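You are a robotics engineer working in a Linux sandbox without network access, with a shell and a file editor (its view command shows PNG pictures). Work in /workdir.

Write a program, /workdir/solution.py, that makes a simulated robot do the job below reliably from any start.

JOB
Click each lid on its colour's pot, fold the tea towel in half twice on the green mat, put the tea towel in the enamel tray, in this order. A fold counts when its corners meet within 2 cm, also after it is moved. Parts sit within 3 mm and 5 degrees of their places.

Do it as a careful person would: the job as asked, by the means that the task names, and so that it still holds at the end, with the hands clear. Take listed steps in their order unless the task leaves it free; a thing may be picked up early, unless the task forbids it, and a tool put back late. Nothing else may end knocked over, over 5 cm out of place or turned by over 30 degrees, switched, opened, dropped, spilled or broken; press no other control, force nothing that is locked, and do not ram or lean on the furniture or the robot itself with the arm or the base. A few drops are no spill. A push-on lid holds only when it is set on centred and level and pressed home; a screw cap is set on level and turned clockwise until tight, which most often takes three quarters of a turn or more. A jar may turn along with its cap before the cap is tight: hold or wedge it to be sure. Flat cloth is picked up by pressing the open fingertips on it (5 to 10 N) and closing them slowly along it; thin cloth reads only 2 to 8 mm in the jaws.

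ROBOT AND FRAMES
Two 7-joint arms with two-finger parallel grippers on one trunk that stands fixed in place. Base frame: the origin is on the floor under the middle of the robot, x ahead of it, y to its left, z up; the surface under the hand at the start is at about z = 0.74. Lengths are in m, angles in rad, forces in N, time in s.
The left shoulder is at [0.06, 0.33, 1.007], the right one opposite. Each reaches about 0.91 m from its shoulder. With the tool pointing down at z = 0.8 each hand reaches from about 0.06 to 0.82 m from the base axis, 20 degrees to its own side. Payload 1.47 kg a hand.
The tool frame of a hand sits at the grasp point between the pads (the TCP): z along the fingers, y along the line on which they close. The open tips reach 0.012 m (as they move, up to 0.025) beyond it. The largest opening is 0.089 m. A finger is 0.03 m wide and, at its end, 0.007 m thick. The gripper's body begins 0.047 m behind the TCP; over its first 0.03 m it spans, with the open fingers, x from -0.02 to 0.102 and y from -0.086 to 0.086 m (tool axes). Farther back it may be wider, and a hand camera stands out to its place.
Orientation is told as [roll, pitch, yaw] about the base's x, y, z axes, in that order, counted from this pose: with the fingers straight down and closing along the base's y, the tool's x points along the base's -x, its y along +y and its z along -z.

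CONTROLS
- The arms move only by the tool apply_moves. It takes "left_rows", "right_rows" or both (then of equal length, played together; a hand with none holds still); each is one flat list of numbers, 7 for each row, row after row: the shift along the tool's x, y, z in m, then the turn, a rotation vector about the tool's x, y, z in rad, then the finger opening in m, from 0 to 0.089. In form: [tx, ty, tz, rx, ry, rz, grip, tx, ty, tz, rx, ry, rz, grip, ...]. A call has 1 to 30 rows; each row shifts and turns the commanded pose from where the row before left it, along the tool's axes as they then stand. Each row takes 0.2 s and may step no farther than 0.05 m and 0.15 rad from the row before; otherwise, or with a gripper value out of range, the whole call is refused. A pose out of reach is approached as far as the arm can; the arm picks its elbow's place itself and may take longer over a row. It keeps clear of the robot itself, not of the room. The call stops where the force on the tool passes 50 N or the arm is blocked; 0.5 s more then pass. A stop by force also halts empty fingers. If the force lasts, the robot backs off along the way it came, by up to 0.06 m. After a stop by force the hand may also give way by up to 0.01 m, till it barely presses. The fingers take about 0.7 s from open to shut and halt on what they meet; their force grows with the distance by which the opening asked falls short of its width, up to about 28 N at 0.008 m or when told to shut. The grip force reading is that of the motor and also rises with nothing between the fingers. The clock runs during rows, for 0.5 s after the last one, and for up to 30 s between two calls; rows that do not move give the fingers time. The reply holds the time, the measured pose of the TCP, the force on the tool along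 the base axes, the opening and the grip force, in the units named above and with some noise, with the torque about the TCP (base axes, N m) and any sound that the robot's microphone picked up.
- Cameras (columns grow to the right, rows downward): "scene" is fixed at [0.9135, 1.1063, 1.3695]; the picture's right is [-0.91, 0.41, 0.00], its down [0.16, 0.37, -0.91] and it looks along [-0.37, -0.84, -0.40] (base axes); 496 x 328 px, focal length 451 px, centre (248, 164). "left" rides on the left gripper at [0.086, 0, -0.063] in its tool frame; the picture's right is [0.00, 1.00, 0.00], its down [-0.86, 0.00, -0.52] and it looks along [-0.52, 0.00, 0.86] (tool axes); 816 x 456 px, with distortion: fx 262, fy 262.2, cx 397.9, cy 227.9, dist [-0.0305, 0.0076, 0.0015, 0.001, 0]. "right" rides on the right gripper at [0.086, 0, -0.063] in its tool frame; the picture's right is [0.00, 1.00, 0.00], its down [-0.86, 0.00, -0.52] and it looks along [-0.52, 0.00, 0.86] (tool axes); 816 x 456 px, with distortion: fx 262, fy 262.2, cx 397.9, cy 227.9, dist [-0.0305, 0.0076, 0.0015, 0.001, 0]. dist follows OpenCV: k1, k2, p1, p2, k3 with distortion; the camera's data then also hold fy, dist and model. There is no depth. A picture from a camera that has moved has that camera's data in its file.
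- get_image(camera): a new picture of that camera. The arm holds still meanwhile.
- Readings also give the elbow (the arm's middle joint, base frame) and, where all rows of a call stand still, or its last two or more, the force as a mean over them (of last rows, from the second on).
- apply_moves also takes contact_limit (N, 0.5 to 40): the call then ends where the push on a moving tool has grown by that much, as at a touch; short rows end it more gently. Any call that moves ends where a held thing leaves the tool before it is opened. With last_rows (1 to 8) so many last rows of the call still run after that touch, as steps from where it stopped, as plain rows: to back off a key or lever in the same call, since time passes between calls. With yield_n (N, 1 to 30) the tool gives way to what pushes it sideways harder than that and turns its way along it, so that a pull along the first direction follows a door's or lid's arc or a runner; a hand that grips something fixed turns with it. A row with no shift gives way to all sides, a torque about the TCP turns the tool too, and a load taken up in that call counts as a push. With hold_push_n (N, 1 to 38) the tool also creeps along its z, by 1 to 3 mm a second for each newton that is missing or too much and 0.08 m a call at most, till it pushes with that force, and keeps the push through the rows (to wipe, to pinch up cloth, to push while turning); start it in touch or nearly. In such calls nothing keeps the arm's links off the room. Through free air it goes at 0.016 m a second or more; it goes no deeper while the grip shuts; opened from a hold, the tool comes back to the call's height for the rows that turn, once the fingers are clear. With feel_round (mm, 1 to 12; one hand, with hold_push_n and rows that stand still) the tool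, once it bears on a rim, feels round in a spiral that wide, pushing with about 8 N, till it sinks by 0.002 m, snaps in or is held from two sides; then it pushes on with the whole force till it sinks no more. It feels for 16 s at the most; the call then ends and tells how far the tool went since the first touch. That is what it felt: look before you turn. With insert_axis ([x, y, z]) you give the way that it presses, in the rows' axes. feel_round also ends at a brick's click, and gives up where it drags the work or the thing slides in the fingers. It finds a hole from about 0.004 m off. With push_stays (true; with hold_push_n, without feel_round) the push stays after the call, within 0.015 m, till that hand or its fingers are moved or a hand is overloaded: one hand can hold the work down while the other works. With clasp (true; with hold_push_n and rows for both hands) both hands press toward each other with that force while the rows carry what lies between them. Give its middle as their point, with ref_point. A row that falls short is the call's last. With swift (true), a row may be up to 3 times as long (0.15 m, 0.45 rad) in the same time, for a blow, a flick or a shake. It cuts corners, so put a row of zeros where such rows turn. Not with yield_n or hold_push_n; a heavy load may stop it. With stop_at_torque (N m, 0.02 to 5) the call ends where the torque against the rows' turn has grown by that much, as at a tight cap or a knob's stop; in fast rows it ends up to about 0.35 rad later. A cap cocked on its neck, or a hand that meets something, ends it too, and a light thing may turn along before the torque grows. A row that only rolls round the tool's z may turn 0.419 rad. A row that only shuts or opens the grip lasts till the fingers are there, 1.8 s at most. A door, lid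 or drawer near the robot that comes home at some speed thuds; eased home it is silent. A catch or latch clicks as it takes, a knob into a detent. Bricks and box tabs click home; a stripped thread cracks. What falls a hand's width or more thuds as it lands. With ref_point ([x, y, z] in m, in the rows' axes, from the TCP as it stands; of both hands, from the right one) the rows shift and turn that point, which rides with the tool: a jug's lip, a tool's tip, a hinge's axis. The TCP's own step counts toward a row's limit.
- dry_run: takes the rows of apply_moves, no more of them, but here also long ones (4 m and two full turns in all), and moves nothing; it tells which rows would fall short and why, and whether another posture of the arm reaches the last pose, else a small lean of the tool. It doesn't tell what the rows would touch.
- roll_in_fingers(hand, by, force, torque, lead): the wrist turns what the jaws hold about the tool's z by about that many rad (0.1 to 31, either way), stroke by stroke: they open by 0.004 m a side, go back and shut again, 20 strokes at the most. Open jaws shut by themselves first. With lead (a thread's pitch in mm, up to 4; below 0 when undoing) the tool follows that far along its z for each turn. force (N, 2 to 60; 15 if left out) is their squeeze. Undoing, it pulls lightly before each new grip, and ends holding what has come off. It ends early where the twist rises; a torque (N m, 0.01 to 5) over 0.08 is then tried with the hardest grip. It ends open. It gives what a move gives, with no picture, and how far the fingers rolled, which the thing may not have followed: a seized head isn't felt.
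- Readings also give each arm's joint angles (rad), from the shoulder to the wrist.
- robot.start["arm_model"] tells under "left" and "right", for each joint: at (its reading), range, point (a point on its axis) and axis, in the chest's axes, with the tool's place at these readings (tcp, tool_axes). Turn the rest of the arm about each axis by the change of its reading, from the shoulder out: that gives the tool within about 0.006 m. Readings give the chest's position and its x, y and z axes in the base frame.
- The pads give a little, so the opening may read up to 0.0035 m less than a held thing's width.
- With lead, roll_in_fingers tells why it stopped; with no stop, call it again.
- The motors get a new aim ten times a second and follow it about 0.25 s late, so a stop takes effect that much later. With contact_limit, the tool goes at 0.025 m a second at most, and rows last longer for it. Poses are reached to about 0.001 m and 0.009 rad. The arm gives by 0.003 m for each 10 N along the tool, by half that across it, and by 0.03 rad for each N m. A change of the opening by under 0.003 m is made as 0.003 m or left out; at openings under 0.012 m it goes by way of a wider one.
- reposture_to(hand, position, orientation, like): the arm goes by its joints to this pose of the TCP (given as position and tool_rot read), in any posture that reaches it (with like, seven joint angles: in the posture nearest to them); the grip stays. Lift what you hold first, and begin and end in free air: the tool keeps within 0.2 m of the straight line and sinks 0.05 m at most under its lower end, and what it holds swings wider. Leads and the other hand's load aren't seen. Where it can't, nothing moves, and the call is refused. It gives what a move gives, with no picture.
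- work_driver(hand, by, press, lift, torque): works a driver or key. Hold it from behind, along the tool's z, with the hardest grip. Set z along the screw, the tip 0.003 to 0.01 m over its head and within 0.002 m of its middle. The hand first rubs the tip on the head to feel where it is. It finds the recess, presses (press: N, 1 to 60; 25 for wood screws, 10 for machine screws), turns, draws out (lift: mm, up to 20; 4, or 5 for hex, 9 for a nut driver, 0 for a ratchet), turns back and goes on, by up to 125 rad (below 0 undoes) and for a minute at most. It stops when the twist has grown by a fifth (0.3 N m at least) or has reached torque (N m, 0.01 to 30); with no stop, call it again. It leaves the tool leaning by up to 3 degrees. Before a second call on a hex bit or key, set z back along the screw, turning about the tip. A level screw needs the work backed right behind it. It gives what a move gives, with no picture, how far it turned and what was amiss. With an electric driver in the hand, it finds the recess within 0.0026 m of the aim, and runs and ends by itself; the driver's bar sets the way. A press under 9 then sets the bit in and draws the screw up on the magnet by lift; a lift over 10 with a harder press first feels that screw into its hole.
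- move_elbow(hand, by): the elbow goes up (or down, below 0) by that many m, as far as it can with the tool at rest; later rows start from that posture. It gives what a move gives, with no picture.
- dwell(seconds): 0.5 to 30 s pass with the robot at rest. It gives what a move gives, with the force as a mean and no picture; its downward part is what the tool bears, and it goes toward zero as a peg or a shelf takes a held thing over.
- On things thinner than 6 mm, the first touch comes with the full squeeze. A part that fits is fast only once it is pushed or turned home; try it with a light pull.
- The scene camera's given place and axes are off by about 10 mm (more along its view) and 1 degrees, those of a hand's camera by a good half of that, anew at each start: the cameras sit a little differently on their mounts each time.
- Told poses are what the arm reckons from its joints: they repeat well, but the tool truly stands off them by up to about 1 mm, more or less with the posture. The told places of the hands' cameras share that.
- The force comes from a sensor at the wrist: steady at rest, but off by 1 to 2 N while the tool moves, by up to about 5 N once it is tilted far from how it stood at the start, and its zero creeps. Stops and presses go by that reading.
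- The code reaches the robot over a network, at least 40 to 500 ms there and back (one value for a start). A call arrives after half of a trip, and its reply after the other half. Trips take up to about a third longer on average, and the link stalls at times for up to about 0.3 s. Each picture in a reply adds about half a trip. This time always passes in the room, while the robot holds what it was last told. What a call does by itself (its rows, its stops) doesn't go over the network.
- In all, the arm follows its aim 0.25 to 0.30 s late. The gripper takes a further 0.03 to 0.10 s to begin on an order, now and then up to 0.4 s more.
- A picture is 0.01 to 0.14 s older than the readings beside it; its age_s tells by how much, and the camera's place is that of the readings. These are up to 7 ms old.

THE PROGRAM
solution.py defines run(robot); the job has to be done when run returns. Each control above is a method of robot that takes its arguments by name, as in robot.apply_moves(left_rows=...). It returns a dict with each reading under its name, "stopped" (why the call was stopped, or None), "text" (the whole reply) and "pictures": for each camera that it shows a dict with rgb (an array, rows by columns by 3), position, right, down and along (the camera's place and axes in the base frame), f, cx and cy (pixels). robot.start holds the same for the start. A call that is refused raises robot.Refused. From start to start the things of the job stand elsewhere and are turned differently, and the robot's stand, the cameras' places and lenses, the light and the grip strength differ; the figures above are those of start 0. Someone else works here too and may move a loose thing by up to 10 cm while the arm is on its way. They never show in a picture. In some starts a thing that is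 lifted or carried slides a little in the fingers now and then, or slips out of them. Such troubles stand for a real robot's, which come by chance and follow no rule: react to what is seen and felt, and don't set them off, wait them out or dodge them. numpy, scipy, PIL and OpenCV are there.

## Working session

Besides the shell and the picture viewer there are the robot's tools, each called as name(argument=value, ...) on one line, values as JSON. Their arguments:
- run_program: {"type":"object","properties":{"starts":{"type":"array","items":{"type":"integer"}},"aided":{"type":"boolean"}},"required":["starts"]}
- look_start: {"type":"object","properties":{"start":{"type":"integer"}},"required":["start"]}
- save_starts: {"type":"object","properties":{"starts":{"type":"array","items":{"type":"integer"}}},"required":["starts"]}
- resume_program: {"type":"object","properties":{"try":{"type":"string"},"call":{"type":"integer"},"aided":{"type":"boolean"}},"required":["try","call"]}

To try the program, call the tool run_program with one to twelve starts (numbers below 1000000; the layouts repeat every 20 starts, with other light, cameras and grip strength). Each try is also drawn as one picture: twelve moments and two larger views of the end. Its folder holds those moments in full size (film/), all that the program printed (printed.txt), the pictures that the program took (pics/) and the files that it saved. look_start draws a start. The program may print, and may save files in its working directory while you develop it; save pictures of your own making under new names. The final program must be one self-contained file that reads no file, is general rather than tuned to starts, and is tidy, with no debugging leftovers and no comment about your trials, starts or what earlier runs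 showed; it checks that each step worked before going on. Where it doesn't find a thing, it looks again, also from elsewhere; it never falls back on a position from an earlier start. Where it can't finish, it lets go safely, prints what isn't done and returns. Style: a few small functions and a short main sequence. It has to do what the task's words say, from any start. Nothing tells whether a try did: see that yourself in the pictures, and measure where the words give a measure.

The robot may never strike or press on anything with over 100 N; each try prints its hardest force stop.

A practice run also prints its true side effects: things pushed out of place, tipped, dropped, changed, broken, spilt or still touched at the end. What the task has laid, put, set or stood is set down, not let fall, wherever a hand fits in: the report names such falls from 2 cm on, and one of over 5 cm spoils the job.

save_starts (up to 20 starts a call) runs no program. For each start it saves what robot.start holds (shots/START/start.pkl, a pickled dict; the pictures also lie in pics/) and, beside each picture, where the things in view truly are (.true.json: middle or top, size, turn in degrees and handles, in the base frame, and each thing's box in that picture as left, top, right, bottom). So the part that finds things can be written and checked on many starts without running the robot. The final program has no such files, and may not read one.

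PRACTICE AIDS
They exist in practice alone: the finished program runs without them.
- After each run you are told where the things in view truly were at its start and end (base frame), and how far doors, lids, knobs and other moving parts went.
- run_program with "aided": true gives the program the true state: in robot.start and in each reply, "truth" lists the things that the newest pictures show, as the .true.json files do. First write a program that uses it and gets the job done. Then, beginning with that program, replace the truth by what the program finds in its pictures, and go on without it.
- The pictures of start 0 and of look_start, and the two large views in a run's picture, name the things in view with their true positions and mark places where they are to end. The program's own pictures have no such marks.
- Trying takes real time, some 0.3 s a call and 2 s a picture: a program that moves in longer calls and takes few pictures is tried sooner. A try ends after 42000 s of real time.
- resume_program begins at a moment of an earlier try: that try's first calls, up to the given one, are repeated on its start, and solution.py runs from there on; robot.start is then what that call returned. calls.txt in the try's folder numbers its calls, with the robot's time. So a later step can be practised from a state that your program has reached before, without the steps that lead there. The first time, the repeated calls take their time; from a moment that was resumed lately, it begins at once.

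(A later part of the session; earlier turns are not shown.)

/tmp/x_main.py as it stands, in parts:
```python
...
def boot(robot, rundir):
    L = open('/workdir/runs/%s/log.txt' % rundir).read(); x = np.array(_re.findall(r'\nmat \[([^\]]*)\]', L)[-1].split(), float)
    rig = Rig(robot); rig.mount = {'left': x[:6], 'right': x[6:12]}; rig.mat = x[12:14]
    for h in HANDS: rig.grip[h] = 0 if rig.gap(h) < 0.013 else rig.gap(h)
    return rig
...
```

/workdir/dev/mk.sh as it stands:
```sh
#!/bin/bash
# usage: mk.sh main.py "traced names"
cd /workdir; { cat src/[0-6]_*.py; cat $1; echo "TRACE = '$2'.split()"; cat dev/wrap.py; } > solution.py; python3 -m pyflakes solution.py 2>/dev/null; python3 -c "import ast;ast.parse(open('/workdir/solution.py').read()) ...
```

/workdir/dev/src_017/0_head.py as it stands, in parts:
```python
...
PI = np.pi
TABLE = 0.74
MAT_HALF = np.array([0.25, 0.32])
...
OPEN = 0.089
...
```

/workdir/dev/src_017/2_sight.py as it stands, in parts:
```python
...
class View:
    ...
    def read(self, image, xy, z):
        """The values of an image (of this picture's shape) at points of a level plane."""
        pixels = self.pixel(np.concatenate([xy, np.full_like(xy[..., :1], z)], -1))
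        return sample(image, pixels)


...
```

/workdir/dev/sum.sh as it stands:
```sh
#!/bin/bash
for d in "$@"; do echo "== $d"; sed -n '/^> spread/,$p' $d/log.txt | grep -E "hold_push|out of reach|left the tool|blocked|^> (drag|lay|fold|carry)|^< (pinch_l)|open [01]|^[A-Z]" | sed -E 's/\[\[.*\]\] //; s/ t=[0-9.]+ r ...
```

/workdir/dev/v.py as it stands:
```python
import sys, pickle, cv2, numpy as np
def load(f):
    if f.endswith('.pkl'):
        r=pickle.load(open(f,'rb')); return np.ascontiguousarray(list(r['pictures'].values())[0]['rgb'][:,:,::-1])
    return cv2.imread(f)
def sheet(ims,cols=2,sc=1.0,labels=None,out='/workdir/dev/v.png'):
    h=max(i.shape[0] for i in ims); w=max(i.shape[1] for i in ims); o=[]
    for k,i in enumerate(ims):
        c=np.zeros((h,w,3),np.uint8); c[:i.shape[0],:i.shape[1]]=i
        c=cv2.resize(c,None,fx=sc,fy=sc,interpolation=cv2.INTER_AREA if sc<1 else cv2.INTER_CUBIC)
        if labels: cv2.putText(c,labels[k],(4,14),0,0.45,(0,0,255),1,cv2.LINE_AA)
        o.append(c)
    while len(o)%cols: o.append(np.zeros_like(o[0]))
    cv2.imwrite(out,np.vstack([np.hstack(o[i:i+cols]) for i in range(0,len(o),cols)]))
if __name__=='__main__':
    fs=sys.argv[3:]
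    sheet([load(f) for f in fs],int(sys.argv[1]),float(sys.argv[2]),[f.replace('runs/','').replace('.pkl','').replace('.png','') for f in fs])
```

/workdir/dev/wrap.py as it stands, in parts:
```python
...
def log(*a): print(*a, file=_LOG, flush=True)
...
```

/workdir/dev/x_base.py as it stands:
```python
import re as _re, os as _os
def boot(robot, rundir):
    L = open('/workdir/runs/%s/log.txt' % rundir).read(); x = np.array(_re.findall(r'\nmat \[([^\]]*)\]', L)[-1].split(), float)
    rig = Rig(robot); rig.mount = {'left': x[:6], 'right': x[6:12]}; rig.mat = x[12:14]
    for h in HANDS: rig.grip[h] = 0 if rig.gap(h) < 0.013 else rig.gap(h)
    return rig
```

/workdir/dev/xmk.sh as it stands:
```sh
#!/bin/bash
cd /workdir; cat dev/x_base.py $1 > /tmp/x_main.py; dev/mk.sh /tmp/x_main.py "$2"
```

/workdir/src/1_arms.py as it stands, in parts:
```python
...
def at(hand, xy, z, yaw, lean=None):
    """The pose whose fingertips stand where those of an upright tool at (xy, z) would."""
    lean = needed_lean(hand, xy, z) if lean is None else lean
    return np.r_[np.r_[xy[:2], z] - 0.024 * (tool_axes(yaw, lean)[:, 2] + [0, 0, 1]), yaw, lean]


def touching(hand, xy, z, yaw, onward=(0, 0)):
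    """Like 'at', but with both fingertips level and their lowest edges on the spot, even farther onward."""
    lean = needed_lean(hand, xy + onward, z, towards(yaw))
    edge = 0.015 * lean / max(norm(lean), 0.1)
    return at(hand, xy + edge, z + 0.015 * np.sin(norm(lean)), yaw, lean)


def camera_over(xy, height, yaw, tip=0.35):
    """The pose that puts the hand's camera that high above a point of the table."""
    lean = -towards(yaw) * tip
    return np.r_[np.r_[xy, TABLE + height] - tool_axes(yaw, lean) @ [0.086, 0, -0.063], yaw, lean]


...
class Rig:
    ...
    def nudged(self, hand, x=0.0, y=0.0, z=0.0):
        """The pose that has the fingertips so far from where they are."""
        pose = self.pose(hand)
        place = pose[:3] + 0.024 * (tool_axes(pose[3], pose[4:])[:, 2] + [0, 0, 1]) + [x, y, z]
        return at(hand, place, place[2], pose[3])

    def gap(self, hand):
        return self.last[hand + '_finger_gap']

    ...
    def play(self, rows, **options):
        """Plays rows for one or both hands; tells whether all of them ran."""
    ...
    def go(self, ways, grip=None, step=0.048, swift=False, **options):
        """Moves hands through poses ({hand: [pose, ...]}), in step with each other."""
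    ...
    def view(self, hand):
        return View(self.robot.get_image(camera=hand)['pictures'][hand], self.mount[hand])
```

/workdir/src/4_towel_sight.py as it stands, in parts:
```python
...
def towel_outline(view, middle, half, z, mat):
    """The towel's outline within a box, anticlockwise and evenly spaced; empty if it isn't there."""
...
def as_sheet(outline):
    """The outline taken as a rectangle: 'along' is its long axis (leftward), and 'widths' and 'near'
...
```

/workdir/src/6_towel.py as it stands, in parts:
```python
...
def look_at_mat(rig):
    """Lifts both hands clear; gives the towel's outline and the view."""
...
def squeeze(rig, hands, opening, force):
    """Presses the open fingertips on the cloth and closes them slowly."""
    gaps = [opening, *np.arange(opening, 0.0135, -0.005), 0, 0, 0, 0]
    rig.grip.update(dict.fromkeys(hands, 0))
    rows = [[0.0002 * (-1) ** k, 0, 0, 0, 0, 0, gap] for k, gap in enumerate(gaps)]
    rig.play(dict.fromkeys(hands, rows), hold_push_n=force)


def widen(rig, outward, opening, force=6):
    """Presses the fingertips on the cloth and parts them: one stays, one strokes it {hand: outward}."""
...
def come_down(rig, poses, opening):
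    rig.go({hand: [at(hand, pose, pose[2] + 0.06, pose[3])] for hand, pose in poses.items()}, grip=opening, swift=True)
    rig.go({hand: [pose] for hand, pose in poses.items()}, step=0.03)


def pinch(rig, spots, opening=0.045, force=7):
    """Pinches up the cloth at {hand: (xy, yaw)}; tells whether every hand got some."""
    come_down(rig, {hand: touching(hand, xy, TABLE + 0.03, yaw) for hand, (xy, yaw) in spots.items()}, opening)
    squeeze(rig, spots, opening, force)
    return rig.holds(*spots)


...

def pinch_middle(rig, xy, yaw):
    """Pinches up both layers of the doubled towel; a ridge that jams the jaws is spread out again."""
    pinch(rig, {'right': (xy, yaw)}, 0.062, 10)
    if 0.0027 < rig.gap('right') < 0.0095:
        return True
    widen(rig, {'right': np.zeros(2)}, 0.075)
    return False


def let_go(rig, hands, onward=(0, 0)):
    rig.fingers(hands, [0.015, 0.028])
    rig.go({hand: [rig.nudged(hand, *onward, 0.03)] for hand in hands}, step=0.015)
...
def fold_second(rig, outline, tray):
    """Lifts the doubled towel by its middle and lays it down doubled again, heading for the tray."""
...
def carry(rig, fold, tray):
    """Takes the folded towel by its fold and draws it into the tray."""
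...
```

View /workdir/dev/v.png

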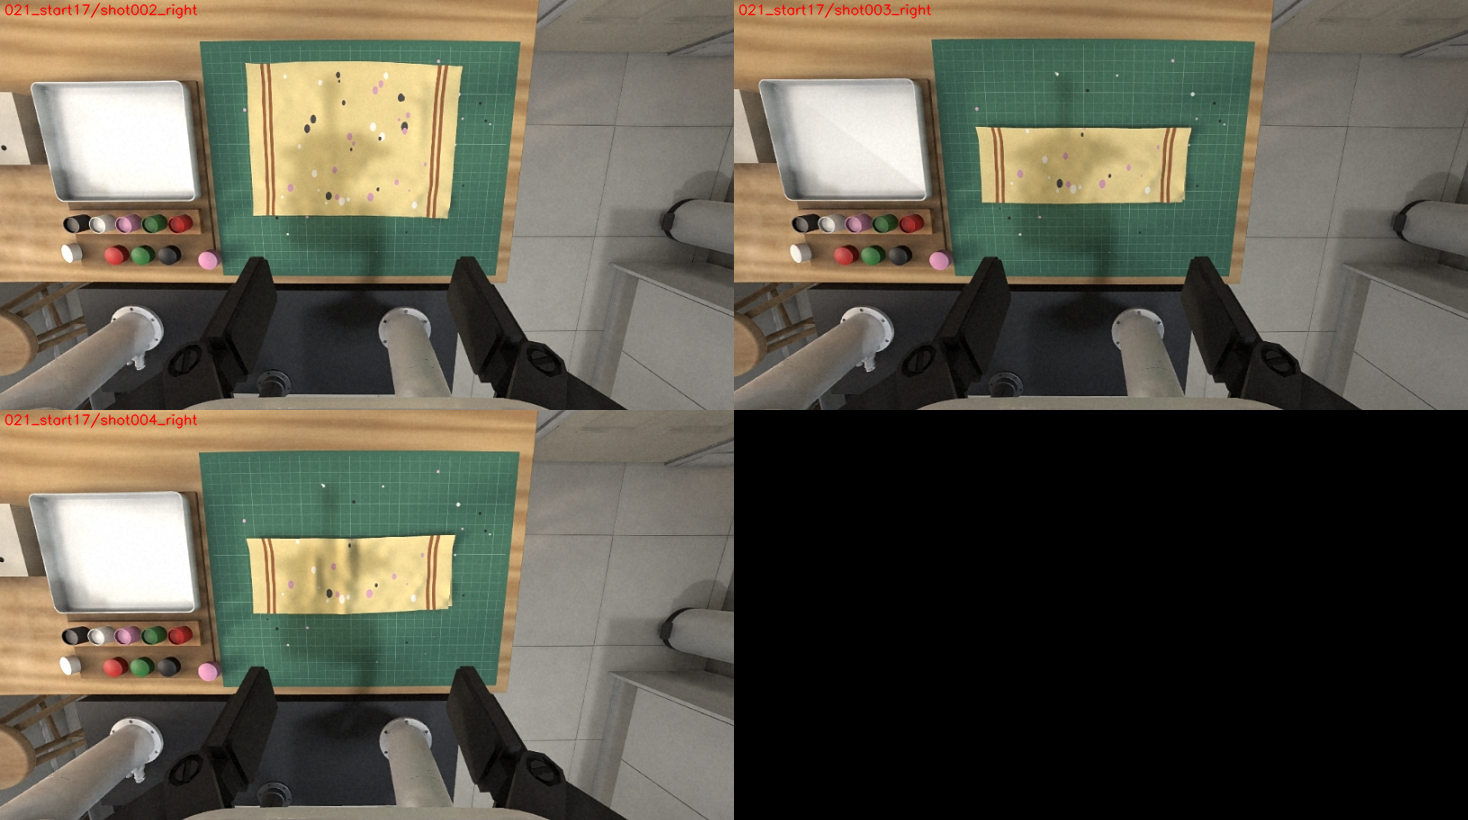

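```bash
cd /workdir; cat > dev/x1.py <<'EOF'
def variant():
    for k in range(100):
        try: _os.mkdir('/workdir/dev/lock/%d' % k); return k
        except FileExistsError: pass
def run(robot):
    rig = boot(robot, '017_start17'); k = variant()
    y, opening, force = [(-0.1955, 0.062, 10), (-0.1995, 0.062, 10), (-0.1955, 0.045, 10), (-0.1955, 0.08, 10), (-0.1955, 0.035, 10)][k]
    log('VARIANT', y, opening, force)
    xy = np.array([0.451, y])
    come_down(rig, {'right': touching('right', xy, TABLE + 0.03, -PI)}, opening)
    if k == 0:
        gaps = [opening, *np.arange(opening, 0.03, -0.005)]
        rig.play({'right': [[0.0002 * (-1) ** j, 0, 0, 0, 0, 0, g] for j, g in enumerate(gaps)]}, hold_push_n=force); rig.view('right'); opening = gaps[-1]
    squeeze(rig, ['right'], opening, force)
    rig.view('right')
    rig.go({'right': [at('right', xy, 0.83, -PI)]}); rig.view('right')
EOF
dev/xmk.sh dev/x1.py ""; rm -rf dev/lock/*
```

```text
(no output)
```

resume_program(try="021_start17", call=71, aided=true)

```text
start 17: the program ran to its end; ended at 190 s after 8 calls; force stops 0; side effects: paint towel is still touched; picture: runs/022_start17/film.png
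truly, at the start (base frame, m): pot lid middle [0.257, 0.208, 0.757], turned -90.0 degrees; pot lid middle [0.261, 0.44, 0.754], turned -105.0 degrees; pot lid middle [0.247, 0.117, 0.757], turned 129.0 degrees; pot lid middle [0.257, 0.27, 0.757], turned -90.0 degrees; pot lid middle [0.257, 0.332, 0.757], turned -90.0 degrees; tea towel middle [0.331, -0.399, 0.759], its own corners [[0.323, -0.362, 0.741], [0.451, -0.472, 0.743], [0.372, -0.424, 0.793], [0.21, -0.346, 0.741]], 25% lying open; green mat top [0.45, -0.22, 0.74], turned 90.0 degrees; enamel tray top [0.5, 0.27, 0.753], turned -90.0 degrees; drying rack middle [0.53, 0.615, 0.754], turned -90.0 degrees; enamel tray middle [0.5, 0.27, 0.761], turned -90.0 degrees
truly, at the end (base frame, m): pot lid middle [0.257, 0.208, 0.757], turned -90.0 degrees; pot lid middle [0.261, 0.44, 0.754], turned -105.0 degrees; pot lid middle [0.247, 0.117, 0.757], turned 129.0 degrees; pot lid middle [0.257, 0.27, 0.757], turned -90.0 degrees; pot lid middle [0.257, 0.332, 0.757], turned -90.0 degrees; tea towel middle [0.449, -0.204, 0.754], its own corners [[0.366, -0.025, 0.741], [0.377, -0.384, 0.742], [0.386, -0.4, 0.741], [0.381, -0.013, 0.742]], 43% lying open; green mat top [0.45, -0.22, 0.74], turned 90.0 degrees; enamel tray top [0.5, 0.27, 0.753], turned -90.0 degrees; finger paint set middle [0.335, 0.27, 0.769], turned -90.0 degrees; finger paint board middle [0.425, 0.27, 0.744], turned -90.0 degrees; enamel tray middle [0.5, 0.27, 0.761], turned -90.0 degrees
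```

```bash
cd /workdir; sed -n '1,3p;26,32p;68,74p' runs/021_start17/calls.txt; wc -l runs/021_start17/calls.txt
```

```text
1 3.4 s apply_moves
2 3.8 s get_image
3 4.7 s get_image
26 61.5 s apply_moves
27 64.6 s apply_moves
28 67.1 s apply_moves
29 71.8 s apply_moves
30 73.6 s apply_moves
31 75.2 s apply_moves
32 77.8 s apply_moves
68 168.9 s apply_moves
69 170.6 s apply_moves
70 172.2 s apply_moves
71 175.3 s apply_moves
72 175.7 s get_image
73 178.8 s apply_moves
74 180.3 s apply_moves
79 runs/021_start17/calls.txt
```

resume_program(try="021_start17", call=71, aided=true)

```text
start 17: the program ran to its end; ended at 187 s after 6 calls; force stops 0; side effects: paint towel is still touched; picture: runs/023_start17/film.png
truly, at the start (base frame, m): pot lid middle [0.257, 0.208, 0.757], turned -90.0 degrees; pot lid middle [0.261, 0.44, 0.754], turned -105.0 degrees; pot lid middle [0.247, 0.117, 0.757], turned 129.0 degrees; pot lid middle [0.257, 0.27, 0.757], turned -90.0 degrees; pot lid middle [0.257, 0.332, 0.757], turned -90.0 degrees; tea towel middle [0.331, -0.399, 0.759], its own corners [[0.323, -0.362, 0.741], [0.451, -0.472, 0.743], [0.372, -0.424, 0.793], [0.21, -0.346, 0.741]], 25% lying open; green mat top [0.45, -0.22, 0.74], turned 90.0 degrees; enamel tray top [0.5, 0.27, 0.753], turned -90.0 degrees; drying rack middle [0.53, 0.615, 0.754], turned -90.0 degrees; enamel tray middle [0.5, 0.27, 0.761], turned -90.0 degrees
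truly, at the end (base frame, m): pot lid middle [0.257, 0.208, 0.757], turned -90.0 degrees; pot lid middle [0.261, 0.44, 0.754], turned -105.0 degrees; pot lid middle [0.247, 0.117, 0.757], turned 129.0 degrees; pot lid middle [0.257, 0.27, 0.757], turned -90.0 degrees; pot lid middle [0.257, 0.332, 0.757], turned -90.0 degrees; tea towel middle [0.449, -0.208, 0.754], its own corners [[0.368, -0.028, 0.742], [0.376, -0.389, 0.742], [0.384, -0.403, 0.741], [0.381, -0.018, 0.742]], 42% lying open; green mat top [0.45, -0.22, 0.74], turned 90.0 degrees; enamel tray top [0.5, 0.27, 0.753], turned -90.0 degrees; finger paint set middle [0.335, 0.27, 0.769], turned -90.0 degrees; finger paint board middle [0.425, 0.27, 0.744], turned -90.0 degrees; enamel tray middle [0.5, 0.27, 0.761], turned -90.0 degrees
```

resume_program(try="021_start17", call=71, aided=true)

```text
start 17: the program ran to its end; ended at 192 s after 6 calls; force stops 0; side effects: paint towel is still touched; picture: runs/024_start17/film.png
truly, at the start (base frame, m): pot lid middle [0.257, 0.208, 0.757], turned -90.0 degrees; pot lid middle [0.261, 0.44, 0.754], turned -105.0 degrees; pot lid middle [0.247, 0.117, 0.757], turned 129.0 degrees; pot lid middle [0.257, 0.27, 0.757], turned -90.0 degrees; pot lid middle [0.257, 0.332, 0.757], turned -90.0 degrees; tea towel middle [0.331, -0.399, 0.759], its own corners [[0.323, -0.362, 0.741], [0.451, -0.472, 0.743], [0.372, -0.424, 0.793], [0.21, -0.346, 0.741]], 25% lying open; green mat top [0.45, -0.22, 0.74], turned 90.0 degrees; enamel tray top [0.5, 0.27, 0.753], turned -90.0 degrees; drying rack middle [0.53, 0.615, 0.754], turned -90.0 degrees; enamel tray middle [0.5, 0.27, 0.761], turned -90.0 degrees
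truly, at the end (base frame, m): pot lid middle [0.257, 0.208, 0.757], turned -90.0 degrees; pot lid middle [0.261, 0.44, 0.754], turned -105.0 degrees; pot lid middle [0.247, 0.117, 0.757], turned 129.0 degrees; pot lid middle [0.257, 0.27, 0.757], turned -90.0 degrees; pot lid middle [0.257, 0.332, 0.757], turned -90.0 degrees; tea towel middle [0.446, -0.196, 0.753], its own corners [[0.364, -0.009, 0.741], [0.372, -0.376, 0.741], [0.385, -0.404, 0.741], [0.381, 0.006, 0.742]], 44% lying open; green mat top [0.45, -0.22, 0.74], turned 90.0 degrees; enamel tray top [0.5, 0.27, 0.753], turned -90.0 degrees; finger paint set middle [0.335, 0.27, 0.769], turned -90.0 degrees; finger paint board middle [0.425, 0.27, 0.744], turned -90.0 degrees; enamel tray middle [0.5, 0.27, 0.761], turned -90.0 degrees
```

resume_program(try="021_start17", call=71, aided=true)

```text
start 17: the program ran to its end; ended at 188 s after 6 calls; force stops 0; side effects: paint towel is still touched; picture: runs/025_start17/film.png
truly, at the start (base frame, m): pot lid middle [0.257, 0.208, 0.757], turned -90.0 degrees; pot lid middle [0.261, 0.44, 0.754], turned -105.0 degrees; pot lid middle [0.247, 0.117, 0.757], turned 129.0 degrees; pot lid middle [0.257, 0.27, 0.757], turned -90.0 degrees; pot lid middle [0.257, 0.332, 0.757], turned -90.0 degrees; tea towel middle [0.331, -0.399, 0.759], its own corners [[0.323, -0.362, 0.741], [0.451, -0.472, 0.743], [0.372, -0.424, 0.793], [0.21, -0.346, 0.741]], 25% lying open; green mat top [0.45, -0.22, 0.74], turned 90.0 degrees; enamel tray top [0.5, 0.27, 0.753], turned -90.0 degrees; drying rack middle [0.53, 0.615, 0.754], turned -90.0 degrees; enamel tray middle [0.5, 0.27, 0.761], turned -90.0 degrees
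truly, at the end (base frame, m): pot lid middle [0.257, 0.208, 0.757], turned -90.0 degrees; pot lid middle [0.261, 0.44, 0.754], turned -105.0 degrees; pot lid middle [0.247, 0.117, 0.757], turned 129.0 degrees; pot lid middle [0.257, 0.27, 0.757], turned -90.0 degrees; pot lid middle [0.257, 0.332, 0.757], turned -90.0 degrees; tea towel middle [0.45, -0.204, 0.763], its own corners [[0.375, -0.043, 0.743], [0.377, -0.364, 0.741], [0.382, -0.371, 0.741], [0.38, -0.046, 0.741]], 37% lying open; green mat top [0.45, -0.22, 0.74], turned 90.0 degrees; enamel tray top [0.5, 0.27, 0.753], turned -90.0 degrees; finger paint set middle [0.335, 0.27, 0.769], turned -90.0 degrees; finger paint board middle [0.425, 0.27, 0.744], turned -90.0 degrees; enamel tray middle [0.5, 0.27, 0.761], turned -90.0 degrees
```

```bash
cd /workdir; for d in runs/02[2-9]*; do echo $d; sed -E 's/ real [0-9]+//; s/stopped in row.*D\[/STOP D[/' $d/log.txt | grep -v shot | cut -c1-220; done
cat > dev/crop.py <<'EOF'
import sys; sys.path.insert(0,'dev')
from v import *
x0,y0,x1,y1=map(int,sys.argv[3].split(',')); fs=sys.argv[4:]
sheet([load(f)[y0:y1,x0:x1] for f in fs],int(sys.argv[1]),float(sys.argv[2]),[f.replace('runs/','').replace('.pkl','') for f in fs])
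EOF
python3 dev/crop.py 3 1.3 200,20,620,420 runs/02[2-9]*/shot*.pkl
```

```text
runs/022_start17
VARIANT -0.1955 0.062 10
  #1 t=178.0 r [0.4511, -0.1945, 0.8309] [0.0, 0.0, 3.14] F[0.2, 0.0, -0.3] gap 0.0619 0.0   D[6, 8, 436, 438, 442, 432] Z[3, 1, 1, 1]
  #2 t=179.7 r [0.4507, -0.1957, 0.7697] [0.0, -0.0, 3.14] F[-0.1, -0.2, -0.1] gap 0.0619 0.1   D[6, 8, 436, 438, 442, 432] Z[3, 1, 1, 1]
  #3 t=182.5 r [0.4542, -0.1951, 0.7664] [0.0, 0.0, 3.14] F[0.4, -0.2, 11.2] gap 0.0312 2.2 {'hold_push_n': 10}  D[6, 8, 406, 408, 412, 402] Z[3, 1, 1, 1]
  #5 t=186.8 r [0.4533, -0.1942, 0.7668] [0.0, 0.01, -3.14] F[-1.3, 1.4, 11.5] gap 0.0112 28.3 {'hold_push_n': 10}  D[5, 10, 389, 394, 397, 386] Z[3, 2, 1, 1]
  #7 t=188.8 r [0.4492, -0.1973, 0.8257] [0.0, -0.01, -3.14] F[-0.3, -0.2, -0.1] gap 0.0108 27.5   D[20, 18, 359, 387, 375, 371] Z[1, 2, 1, 2]
runs/023_start17
VARIANT -0.1995 0.062 10
  #1 t=177.4 r [0.452, -0.2006, 0.8298] [0.0, -0.0, 3.14] F[0.3, -0.4, -0.2] gap 0.0619 0.0   D[6, 8, 436, 438, 442, 432] Z[3, 1, 1, 1]
  #2 t=179.5 r [0.4503, -0.198, 0.7709] [0.0, 0.0, -3.14] F[0.0, -0.2, 0.0] gap 0.0619 0.1   D[6, 8, 436, 438, 442, 432] Z[3, 1, 1, 1]
  #3 t=184.1 r [0.4524, -0.1965, 0.7668] [-0.01, 0.01, -3.14] F[-0.3, 1.6, 9.3] gap 0.0112 28.1 {'hold_push_n': 10}  D[6, 10, 389, 394, 398, 385] Z[3, 2, 1, 1]
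  #5 t=186.3 r [0.4488, -0.2016, 0.825] [0.01, 0.0, 3.14] F[0.2, -0.6, -0.3] gap 0.0108 27.4   D[16, 16, 361, 385, 375, 371] Z[2, 2, 1, 2]
runs/024_start17
VARIANT -0.1955 0.045 10
  #1 t=178.1 r [0.4511, -0.1954, 0.8311] [0.0, 0.0, 3.14] F[0.1, 0.1, 0.3] gap 0.0456 0.0   D[6, 8, 436, 438, 442, 432] Z[3, 1, 1, 1]
  #2 t=179.7 r [0.4504, -0.1948, 0.7693] [0.0, -0.0, 3.14] F[0.0, -0.1, 0.0] gap 0.0456 0.1   D[6, 8, 436, 438, 442, 432] Z[3, 1, 1, 1]
  #3 t=188.1 r [0.4536, -0.1952, 0.7666] [0.01, 0.0, -3.14] F[0.3, -1.6, 8.9] gap 0.0060 5.6 {'hold_push_n': 10}  D[5, 10, 400, 410, 409, 401] Z[3, 2, 1, 2]
  #5 t=190.7 r [0.4478, -0.1961, 0.8256] [-0.0, -0.0, -3.14] F[0.0, 0.1, -0.2] gap 0.0019 28.3   D[22, 30, 367, 410, 395, 382] Z[1, 1, 1, 2]
runs/025_start17
VARIANT -0.1955 0.08 10
  #1 t=177.4 r [0.4516, -0.1968, 0.8294] [0.0, -0.0, -3.14] F[0.0, 0.3, -0.1] gap 0.0800 0.0   D[6, 8, 436, 438, 442, 432] Z[3, 1, 1, 1]
  #2 t=179.5 r [0.4504, -0.1936, 0.7715] [0.0, 0.01, -3.14] F[0.0, -0.2, -0.1] gap 0.0800 0.1   D[6, 8, 436, 438, 442, 432] Z[3, 1, 1, 1]
  #3 t=184.9 r [0.4534, -0.1929, 0.7669] [0.0, 0.01, 3.14] F[-0.2, -1.5, 11.5] gap 0.0089 24.8 {'hold_push_n': 10}  D[6, 9, 367, 370, 374, 363] Z[3, 1, 1, 1]
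  #5 t=187.6 r [0.4488, -0.1965, 0.8259] [0.0, -0.0, -3.14] F[0.0, -0.1, -0.2] gap 0.0036 28.3   D[6, 8, 321, 325, 328, 318] Z[3, 1, 1, 1]
```

View /workdir/dev/v.png

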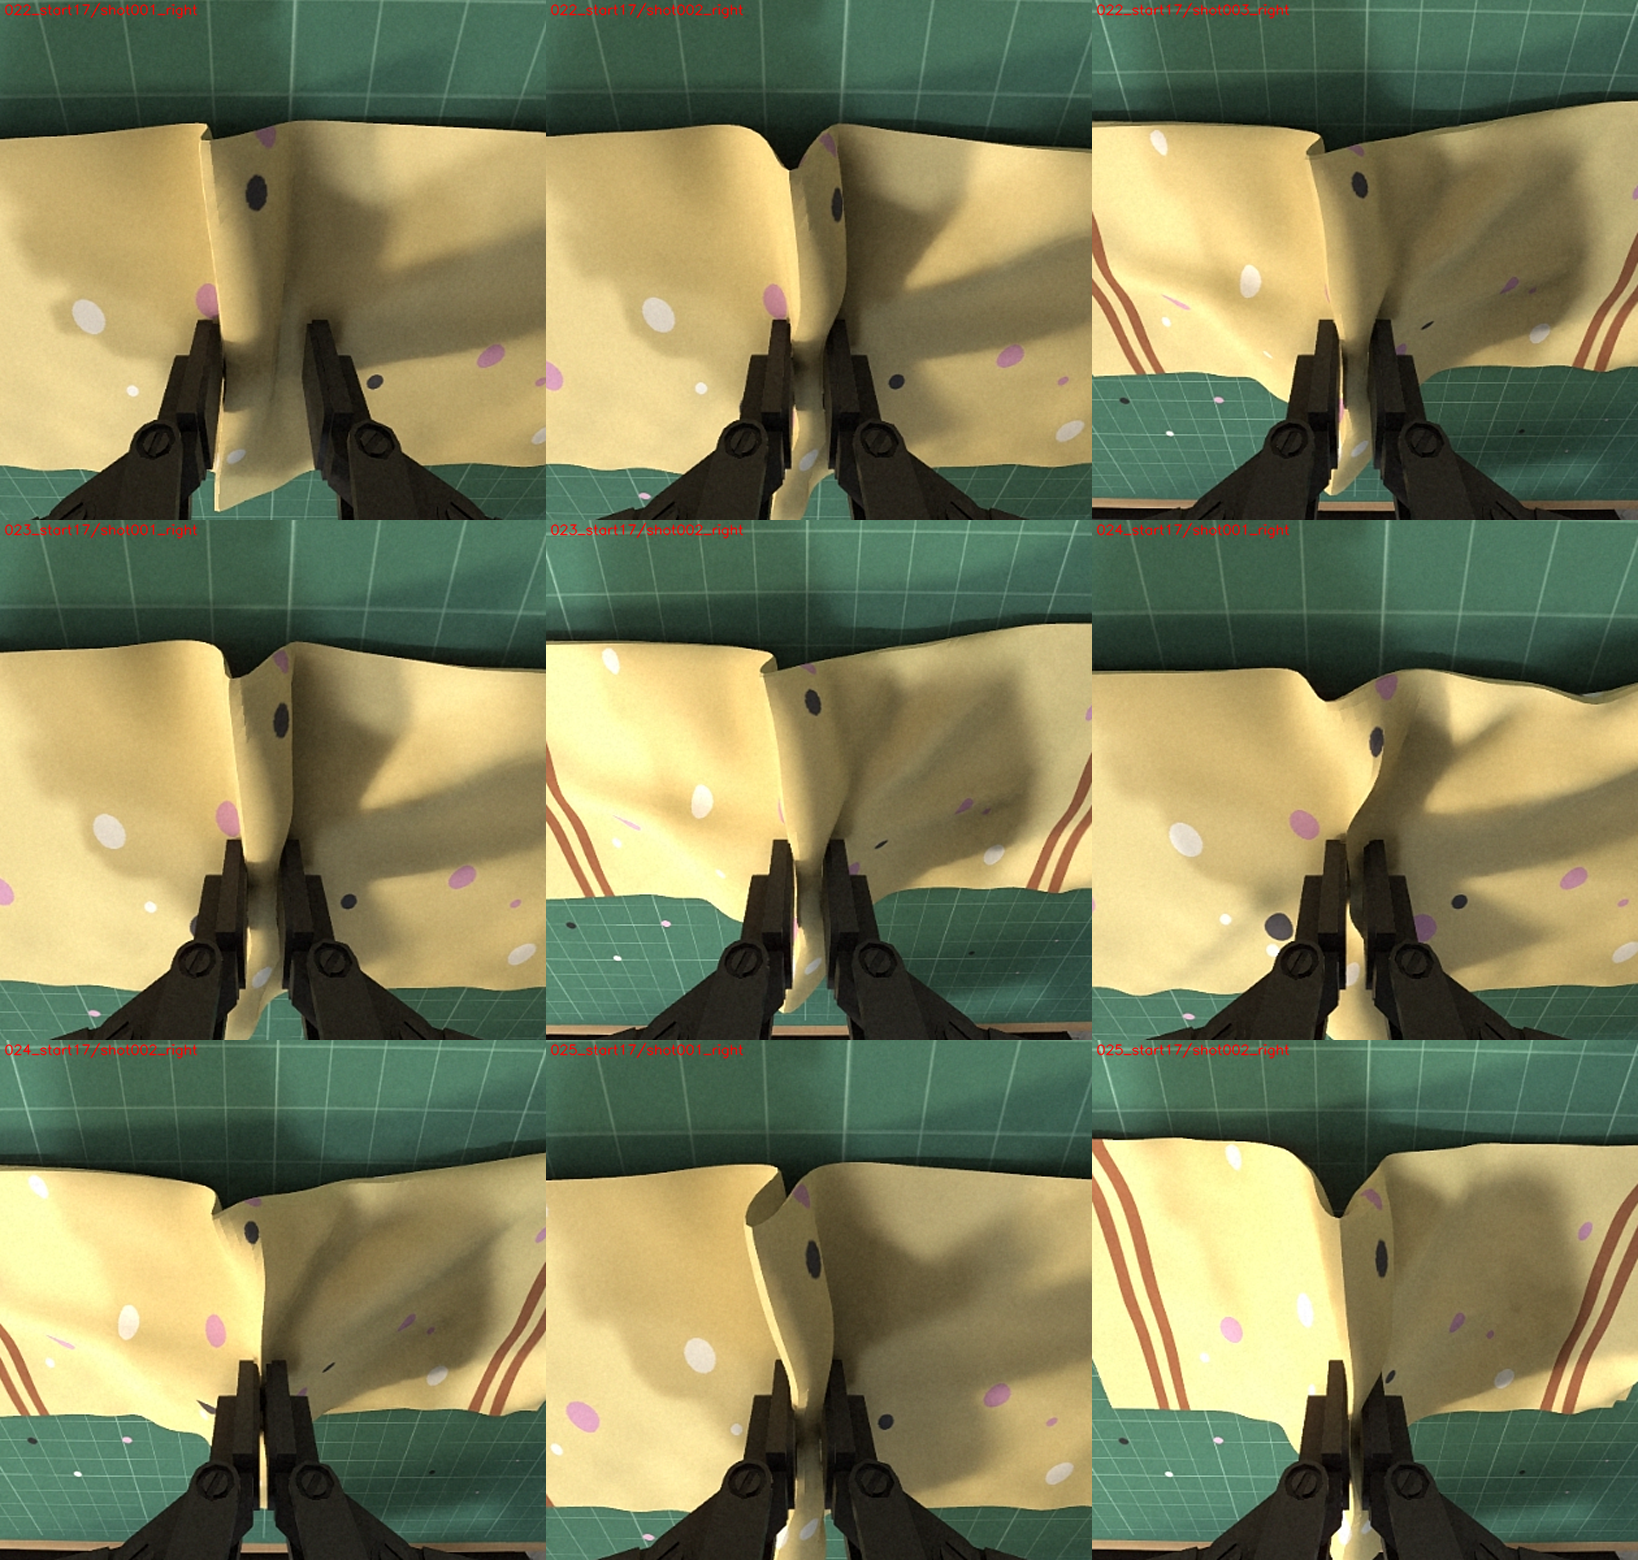

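```bash
cd /workdir; cat > dev/swap.py <<'EOF'
import re
class Src:
    def __init__(s, p): s.p = '/workdir/src/' + p; s.t = open(s.p).read()
    def swap(s, name, new):
        a = s.t.index('def %s(' % name); m = re.search(r'\n\n\n', s.t[a:]); b = a + m.end() if m else len(s.t)
        s.t = s.t[:a] + (new.strip('\n') + '\n\n\n' if new else '') + s.t[b:]; return s.save()
    def sub(s, old, new):
        assert old in s.t, old
        s.t = s.t.replace(old, new); return s.save()
    def save(s): open(s.p, 'w').write(s.t); return s
EOF
python3 - <<'EOF'
import sys; sys.path.insert(0,'/workdir/dev')
from swap import Src
s=Src('6_towel.py')
s.swap('pinch_middle','''
def pinch_middle(rig, xy, yaw):
    """Pinches up both layers of the doubled towel; any other hold is spread out again."""
    pinch(rig, {'right': (xy, yaw)}, 0.082, 10)
    rig.go({'right': [at('right', xy, TABLE + 0.07, yaw)]})
    if 0.0027 < rig.gap('right') < 0.0095:
        return True
    rig.go({'right': [touching('right', xy, TABLE + 0.031, yaw)]})
    widen(rig, {'right': np.zeros(2)}, 0.085)
    return False
''')
EOF
cat > dev/x1.py <<'EOF'
def run(robot):
    rig = boot(robot, '017_start17')
    view = rig.view('right'); outline = towel_outline(view, rig.mat, MAT_HALF + 0.1, TABLE + 0.003, rig.mat)
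    tray = rig.mat + [0.05, 0.49]
    fold = fold_second(rig, outline, tray)
    if fold is None: return
    rig.view('right')
    outline, view = look_at_mat(rig); s = as_sheet(outline); log('PACKET', round(s.length, 4), s.widths.round(3).tolist())
    carry(rig, fold, tray)
    rig.go({'left': [rig.nudged('left', z=0.1), camera_over(tray - [0.03, 0], 0.3, PI)]}, grip=OPEN, swift=True); rig.view('left')
EOF
cat > dev/lg.sh <<'EOF'
#!/bin/bash
sed -E 's/ real [0-9]+//; s/stopped in row ([0-9]+) \([a-z ]+\): (.{30}).*D\[/STOP\1 \2 D[/; s/\[[-0-9.]+, [-0-9.]+, [-0-9.]+\] F/F/g' "$@" | cut -c1-230
EOF
dev/xmk.sh dev/x1.py "fold_second carry"
```

```text
(no output)
```

resume_program(try="021_start17", call=71, aided=true)

```text
start 17: the program ran to its end; ended at 234 s after 22 calls; force stops 0; side effects: none; picture: runs/026_start17/film.png
truly, at the start (base frame, m): pot lid middle [0.257, 0.208, 0.757], turned -90.0 degrees; pot lid middle [0.261, 0.44, 0.754], turned -105.0 degrees; pot lid middle [0.247, 0.117, 0.757], turned 129.0 degrees; pot lid middle [0.257, 0.27, 0.757], turned -90.0 degrees; pot lid middle [0.257, 0.332, 0.757], turned -90.0 degrees; tea towel middle [0.331, -0.399, 0.759], its own corners [[0.323, -0.362, 0.741], [0.451, -0.472, 0.743], [0.372, -0.424, 0.793], [0.21, -0.346, 0.741]], 25% lying open; green mat top [0.45, -0.22, 0.74], turned 90.0 degrees; enamel tray top [0.5, 0.27, 0.753], turned -90.0 degrees; drying rack middle [0.53, 0.615, 0.754], turned -90.0 degrees; enamel tray middle [0.5, 0.27, 0.761], turned -90.0 degrees
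truly, at the end (base frame, m): pot lid middle [0.257, 0.209, 0.757], turned -90.0 degrees; pot lid middle [0.261, 0.44, 0.754], turned -105.0 degrees; pot lid middle [0.247, 0.117, 0.757], turned 129.0 degrees; pot lid middle [0.257, 0.27, 0.757], turned -90.0 degrees; pot lid middle [0.257, 0.332, 0.757], turned -90.0 degrees; tea towel middle [0.493, 0.276, 0.76], its own corners [[0.425, 0.148, 0.754], [0.428, 0.228, 0.759], [0.448, 0.159, 0.757], [0.433, 0.143, 0.755]], 28% lying open; green mat top [0.45, -0.22, 0.74], turned 90.0 degrees; enamel tray top [0.5, 0.27, 0.753], turned -90.0 degrees; finger paint set middle [0.335, 0.27, 0.769], turned -90.0 degrees; finger paint board middle [0.425, 0.27, 0.744], turned -90.0 degrees; enamel tray middle [0.5, 0.27, 0.761], turned -90.0 degrees; drying rack middle [0.53, 0.615, 0.754], turned -90.0 degrees
```

```bash
cd /workdir; d=$(ls -d runs/* | tail -1); dev/lg.sh $d/log.txt; python3 dev/v.py 2 0.9 $d/shot00[2-9]*.pkl
```

```text
  #1 shot001_right [[0.374, 0.021, 0.743], [0.376, -0.415, 0.741], [0.382, -0.421, 0.741], [0.379, 0.017, 0.741]] open 0.51 d [6, 8, 436, 438, 442, 432]
> fold_second <(599, 2)>, [0.4982, 0.2733]
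  #2 t=178.8 r [0.4508, -0.1963, 0.8313] F[0.2, 0.0, 0.1] gap 0.0820 0.0   D[6, 8, 436, 438, 442, 432] Z[3, 1, 1, 1]
  #3 t=180.4 r [0.45, -0.1967, 0.77] F[-0.1, 0.1, -0.1] gap 0.0820 0.1   D[6, 8, 436, 438, 442, 432] Z[3, 1, 1, 1]
  #4 t=191.5 r [0.4523, -0.1956, 0.7668] F[-0.8, -1.0, 9.5] gap 0.0065 5.1 {'hold_push_n': 10}  D[5, 10, 366, 373, 375, 364] Z[3, 2, 1, 1]
  #5 t=193.1 r [0.4492, -0.1974, 0.8061] F[-0.1, 0.1, -0.2] gap 0.0032 28.3   D[5, 10, 350, 356, 359, 347] Z[3, 2, 1, 1]
  #6 t=198.2 r [0.4873, 0.0433, 0.7776] F[-0.2, -1.3, 4.9] gap 0.0032 28.1   D[13, 17, 18, 26, 22, 29] Z[1, 1, 1, 1]
  #7 t=201.1 r [0.4855, 0.0454, 0.7774] F[0.0, 0.1, 0.1] gap 0.0283 0.0   D[13, 17, 18, 26, 22, 29] Z[1, 1, 1, 1]
  #8 t=202.7 r [0.4871, 0.0407, 0.8045] F[0.0, -0.2, 0.0] gap 0.0283 0.1   D[13, 17, 18, 26, 22, 29] Z[1, 1, 1, 1]
< fold_second [0.4882, 0.04]
  #9 shot002_right [[0.415, -0.122, 0.741], [0.397, -0.123, 0.741], [0.401, -0.14, 0.741], [0.426, -0.13, 0.741]] open 0.27 d [13, 17, 18, 26, 22, 29]
  #10 t=205.4 l [0.3482, 0.2835, 1.0194] F[0.2, 0.0, -0.1] gap 0.0888 0.0 r [0.3997, -0.2158, 1.1517] F[0.1, -0.4, -0.5] gap 0.0888 0.1   D[13, 17, 18, 26, 22, 29] Z[1, 1, 1, 1]
  #11 shot003_right [[0.415, -0.122, 0.741], [0.397, -0.123, 0.741], [0.401, -0.14, 0.741], [0.426, -0.13, 0.741]] open 0.27 d [13, 17, 18, 26, 22, 29]
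PACKET 0.232 [0.16, 0.176, 0.176, 0.176, 0.174, 0.17, 0.169, 0.168, 0.168, 0.168, 0.166, 0.163, 0.16, 0.16, 0.159, 0.163, 0.158, 0.157, 0.157, 0.156, 0.154]
> carry [0.4882, 0.04], [0.4982, 0.2733]
  #12 t=207.7 l [0.4878, 0.0397, 0.8343] F[0.4, -0.1, 0.3] gap 0.0499 0.0   D[13, 17, 18, 26, 22, 29] Z[1, 1, 1, 1]
  #13 t=209.3 l [0.488, 0.0387, 0.7721] F[-0.2, 0.1, -0.2] gap 0.0499 0.0   D[13, 17, 18, 26, 22, 29] Z[1, 1, 1, 1]
  #14 t=217.2 l [0.4883, 0.039, 0.7726] F[0.3, -0.1, 0.1] gap 0.0000 22.4   D[13, 17, 18, 26, 22, 29] Z[1, 1, 1, 1]
  #15 t=218.9 l [0.4879, 0.0371, 0.8302] F[0.2, 0.1, 0.1] gap 0.0552 0.0   D[13, 17, 18, 26, 22, 29] Z[1, 1, 1, 1]
  #16 t=220.5 l [0.4882, 0.0371, 0.7696] F[0.1, -0.4, 0.4] gap 0.0552 0.1   D[13, 17, 18, 26, 22, 29] Z[1, 1, 1, 1]
  #17 t=224.7 l [0.4904, 0.036, 0.7681] F[0.4, 0.2, 9.5] gap 0.0115 28.0 {'hold_push_n': 10}  D[13, 21, 15, 22, 17, 28] Z[1, 2, 1, 2]
  #18 t=227.8 l [0.4984, 0.3839, 0.7819] F[0.0, -0.3, 0.9] gap 0.0112 26.9   D[9, 72, 81, 22, 25, 86] Z[14, 19, 17, 15]
  #19 t=229.4 l [0.4971, 0.3848, 0.7822] F[-0.1, -0.2, 0.1] gap 0.0276 0.1   D[9, 71, 80, 22, 25, 85] Z[14, 19, 17, 15]
  #20 t=231.0 l [0.4975, 0.3842, 0.8119] F[0.0, 0.0, 0.0] gap 0.0276 0.0   D[9, 71, 80, 22, 25, 85] Z[14, 19, 17, 15]
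< carry True
  #21 t=232.8 l [0.4084, 0.2745, 0.9512] F[0.3, 0.0, 0.0] gap 0.0888 0.1   D[9, 71, 80, 22, 25, 85] Z[14, 19, 17, 15]
  #22 shot004_left [[0.425, 0.148, 0.754], [0.428, 0.228, 0.759], [0.448, 0.159, 0.757], [0.433, 0.143, 0.755]] open 0.28 d [9, 71, 80, 22, 25, 85]
```

View /workdir/dev/v.png

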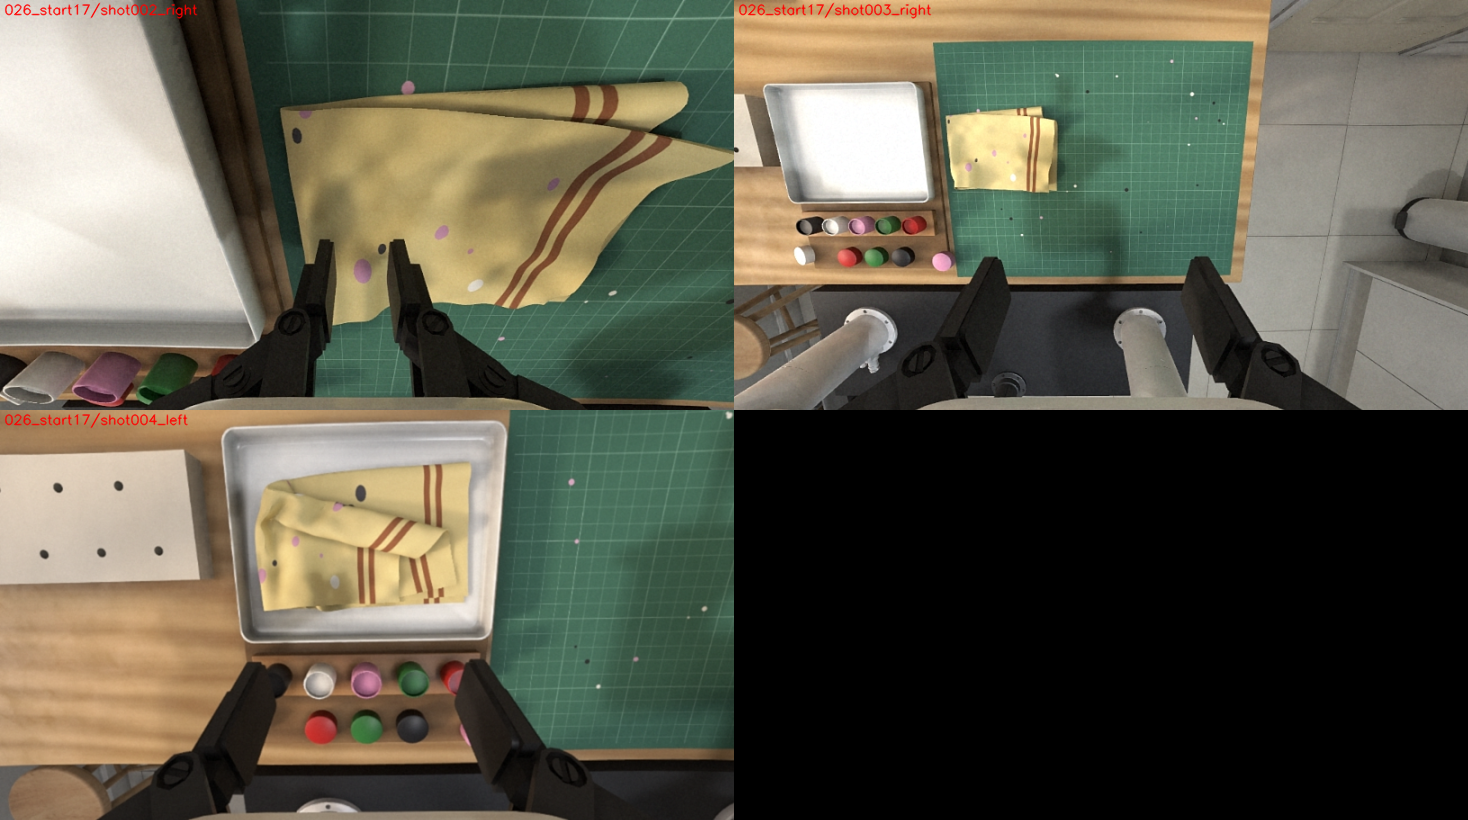

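```bash
cd /workdir; python3 - <<'EOF'
import pickle,glob
for f in sorted(glob.glob('runs/01[89]*/shot*.pkl')+glob.glob('runs/02[1-6]*/shot*.pkl')):
    r=pickle.load(open(f,'rb')); T=[t for t in r['truth'] if t['name']=='tea towel']
    if T: T=T[0]; h=f[-9:-4].strip('_'); print(f[5:-4],'top',T['top_z'],'z',r[h+'_position'][2],'gap',r[h+'_finger_gap'],T['own_corners'])
EOF
python3 dev/crop.py 2 2.0 230,60,620,456 runs/025*/shot00[12]*.pkl runs/022*/shot00[12]*.pkl
```

```text
Traceback (most recent call last):
  File "<stdin>", line 4, in <module>
KeyError: 'right_position'
```

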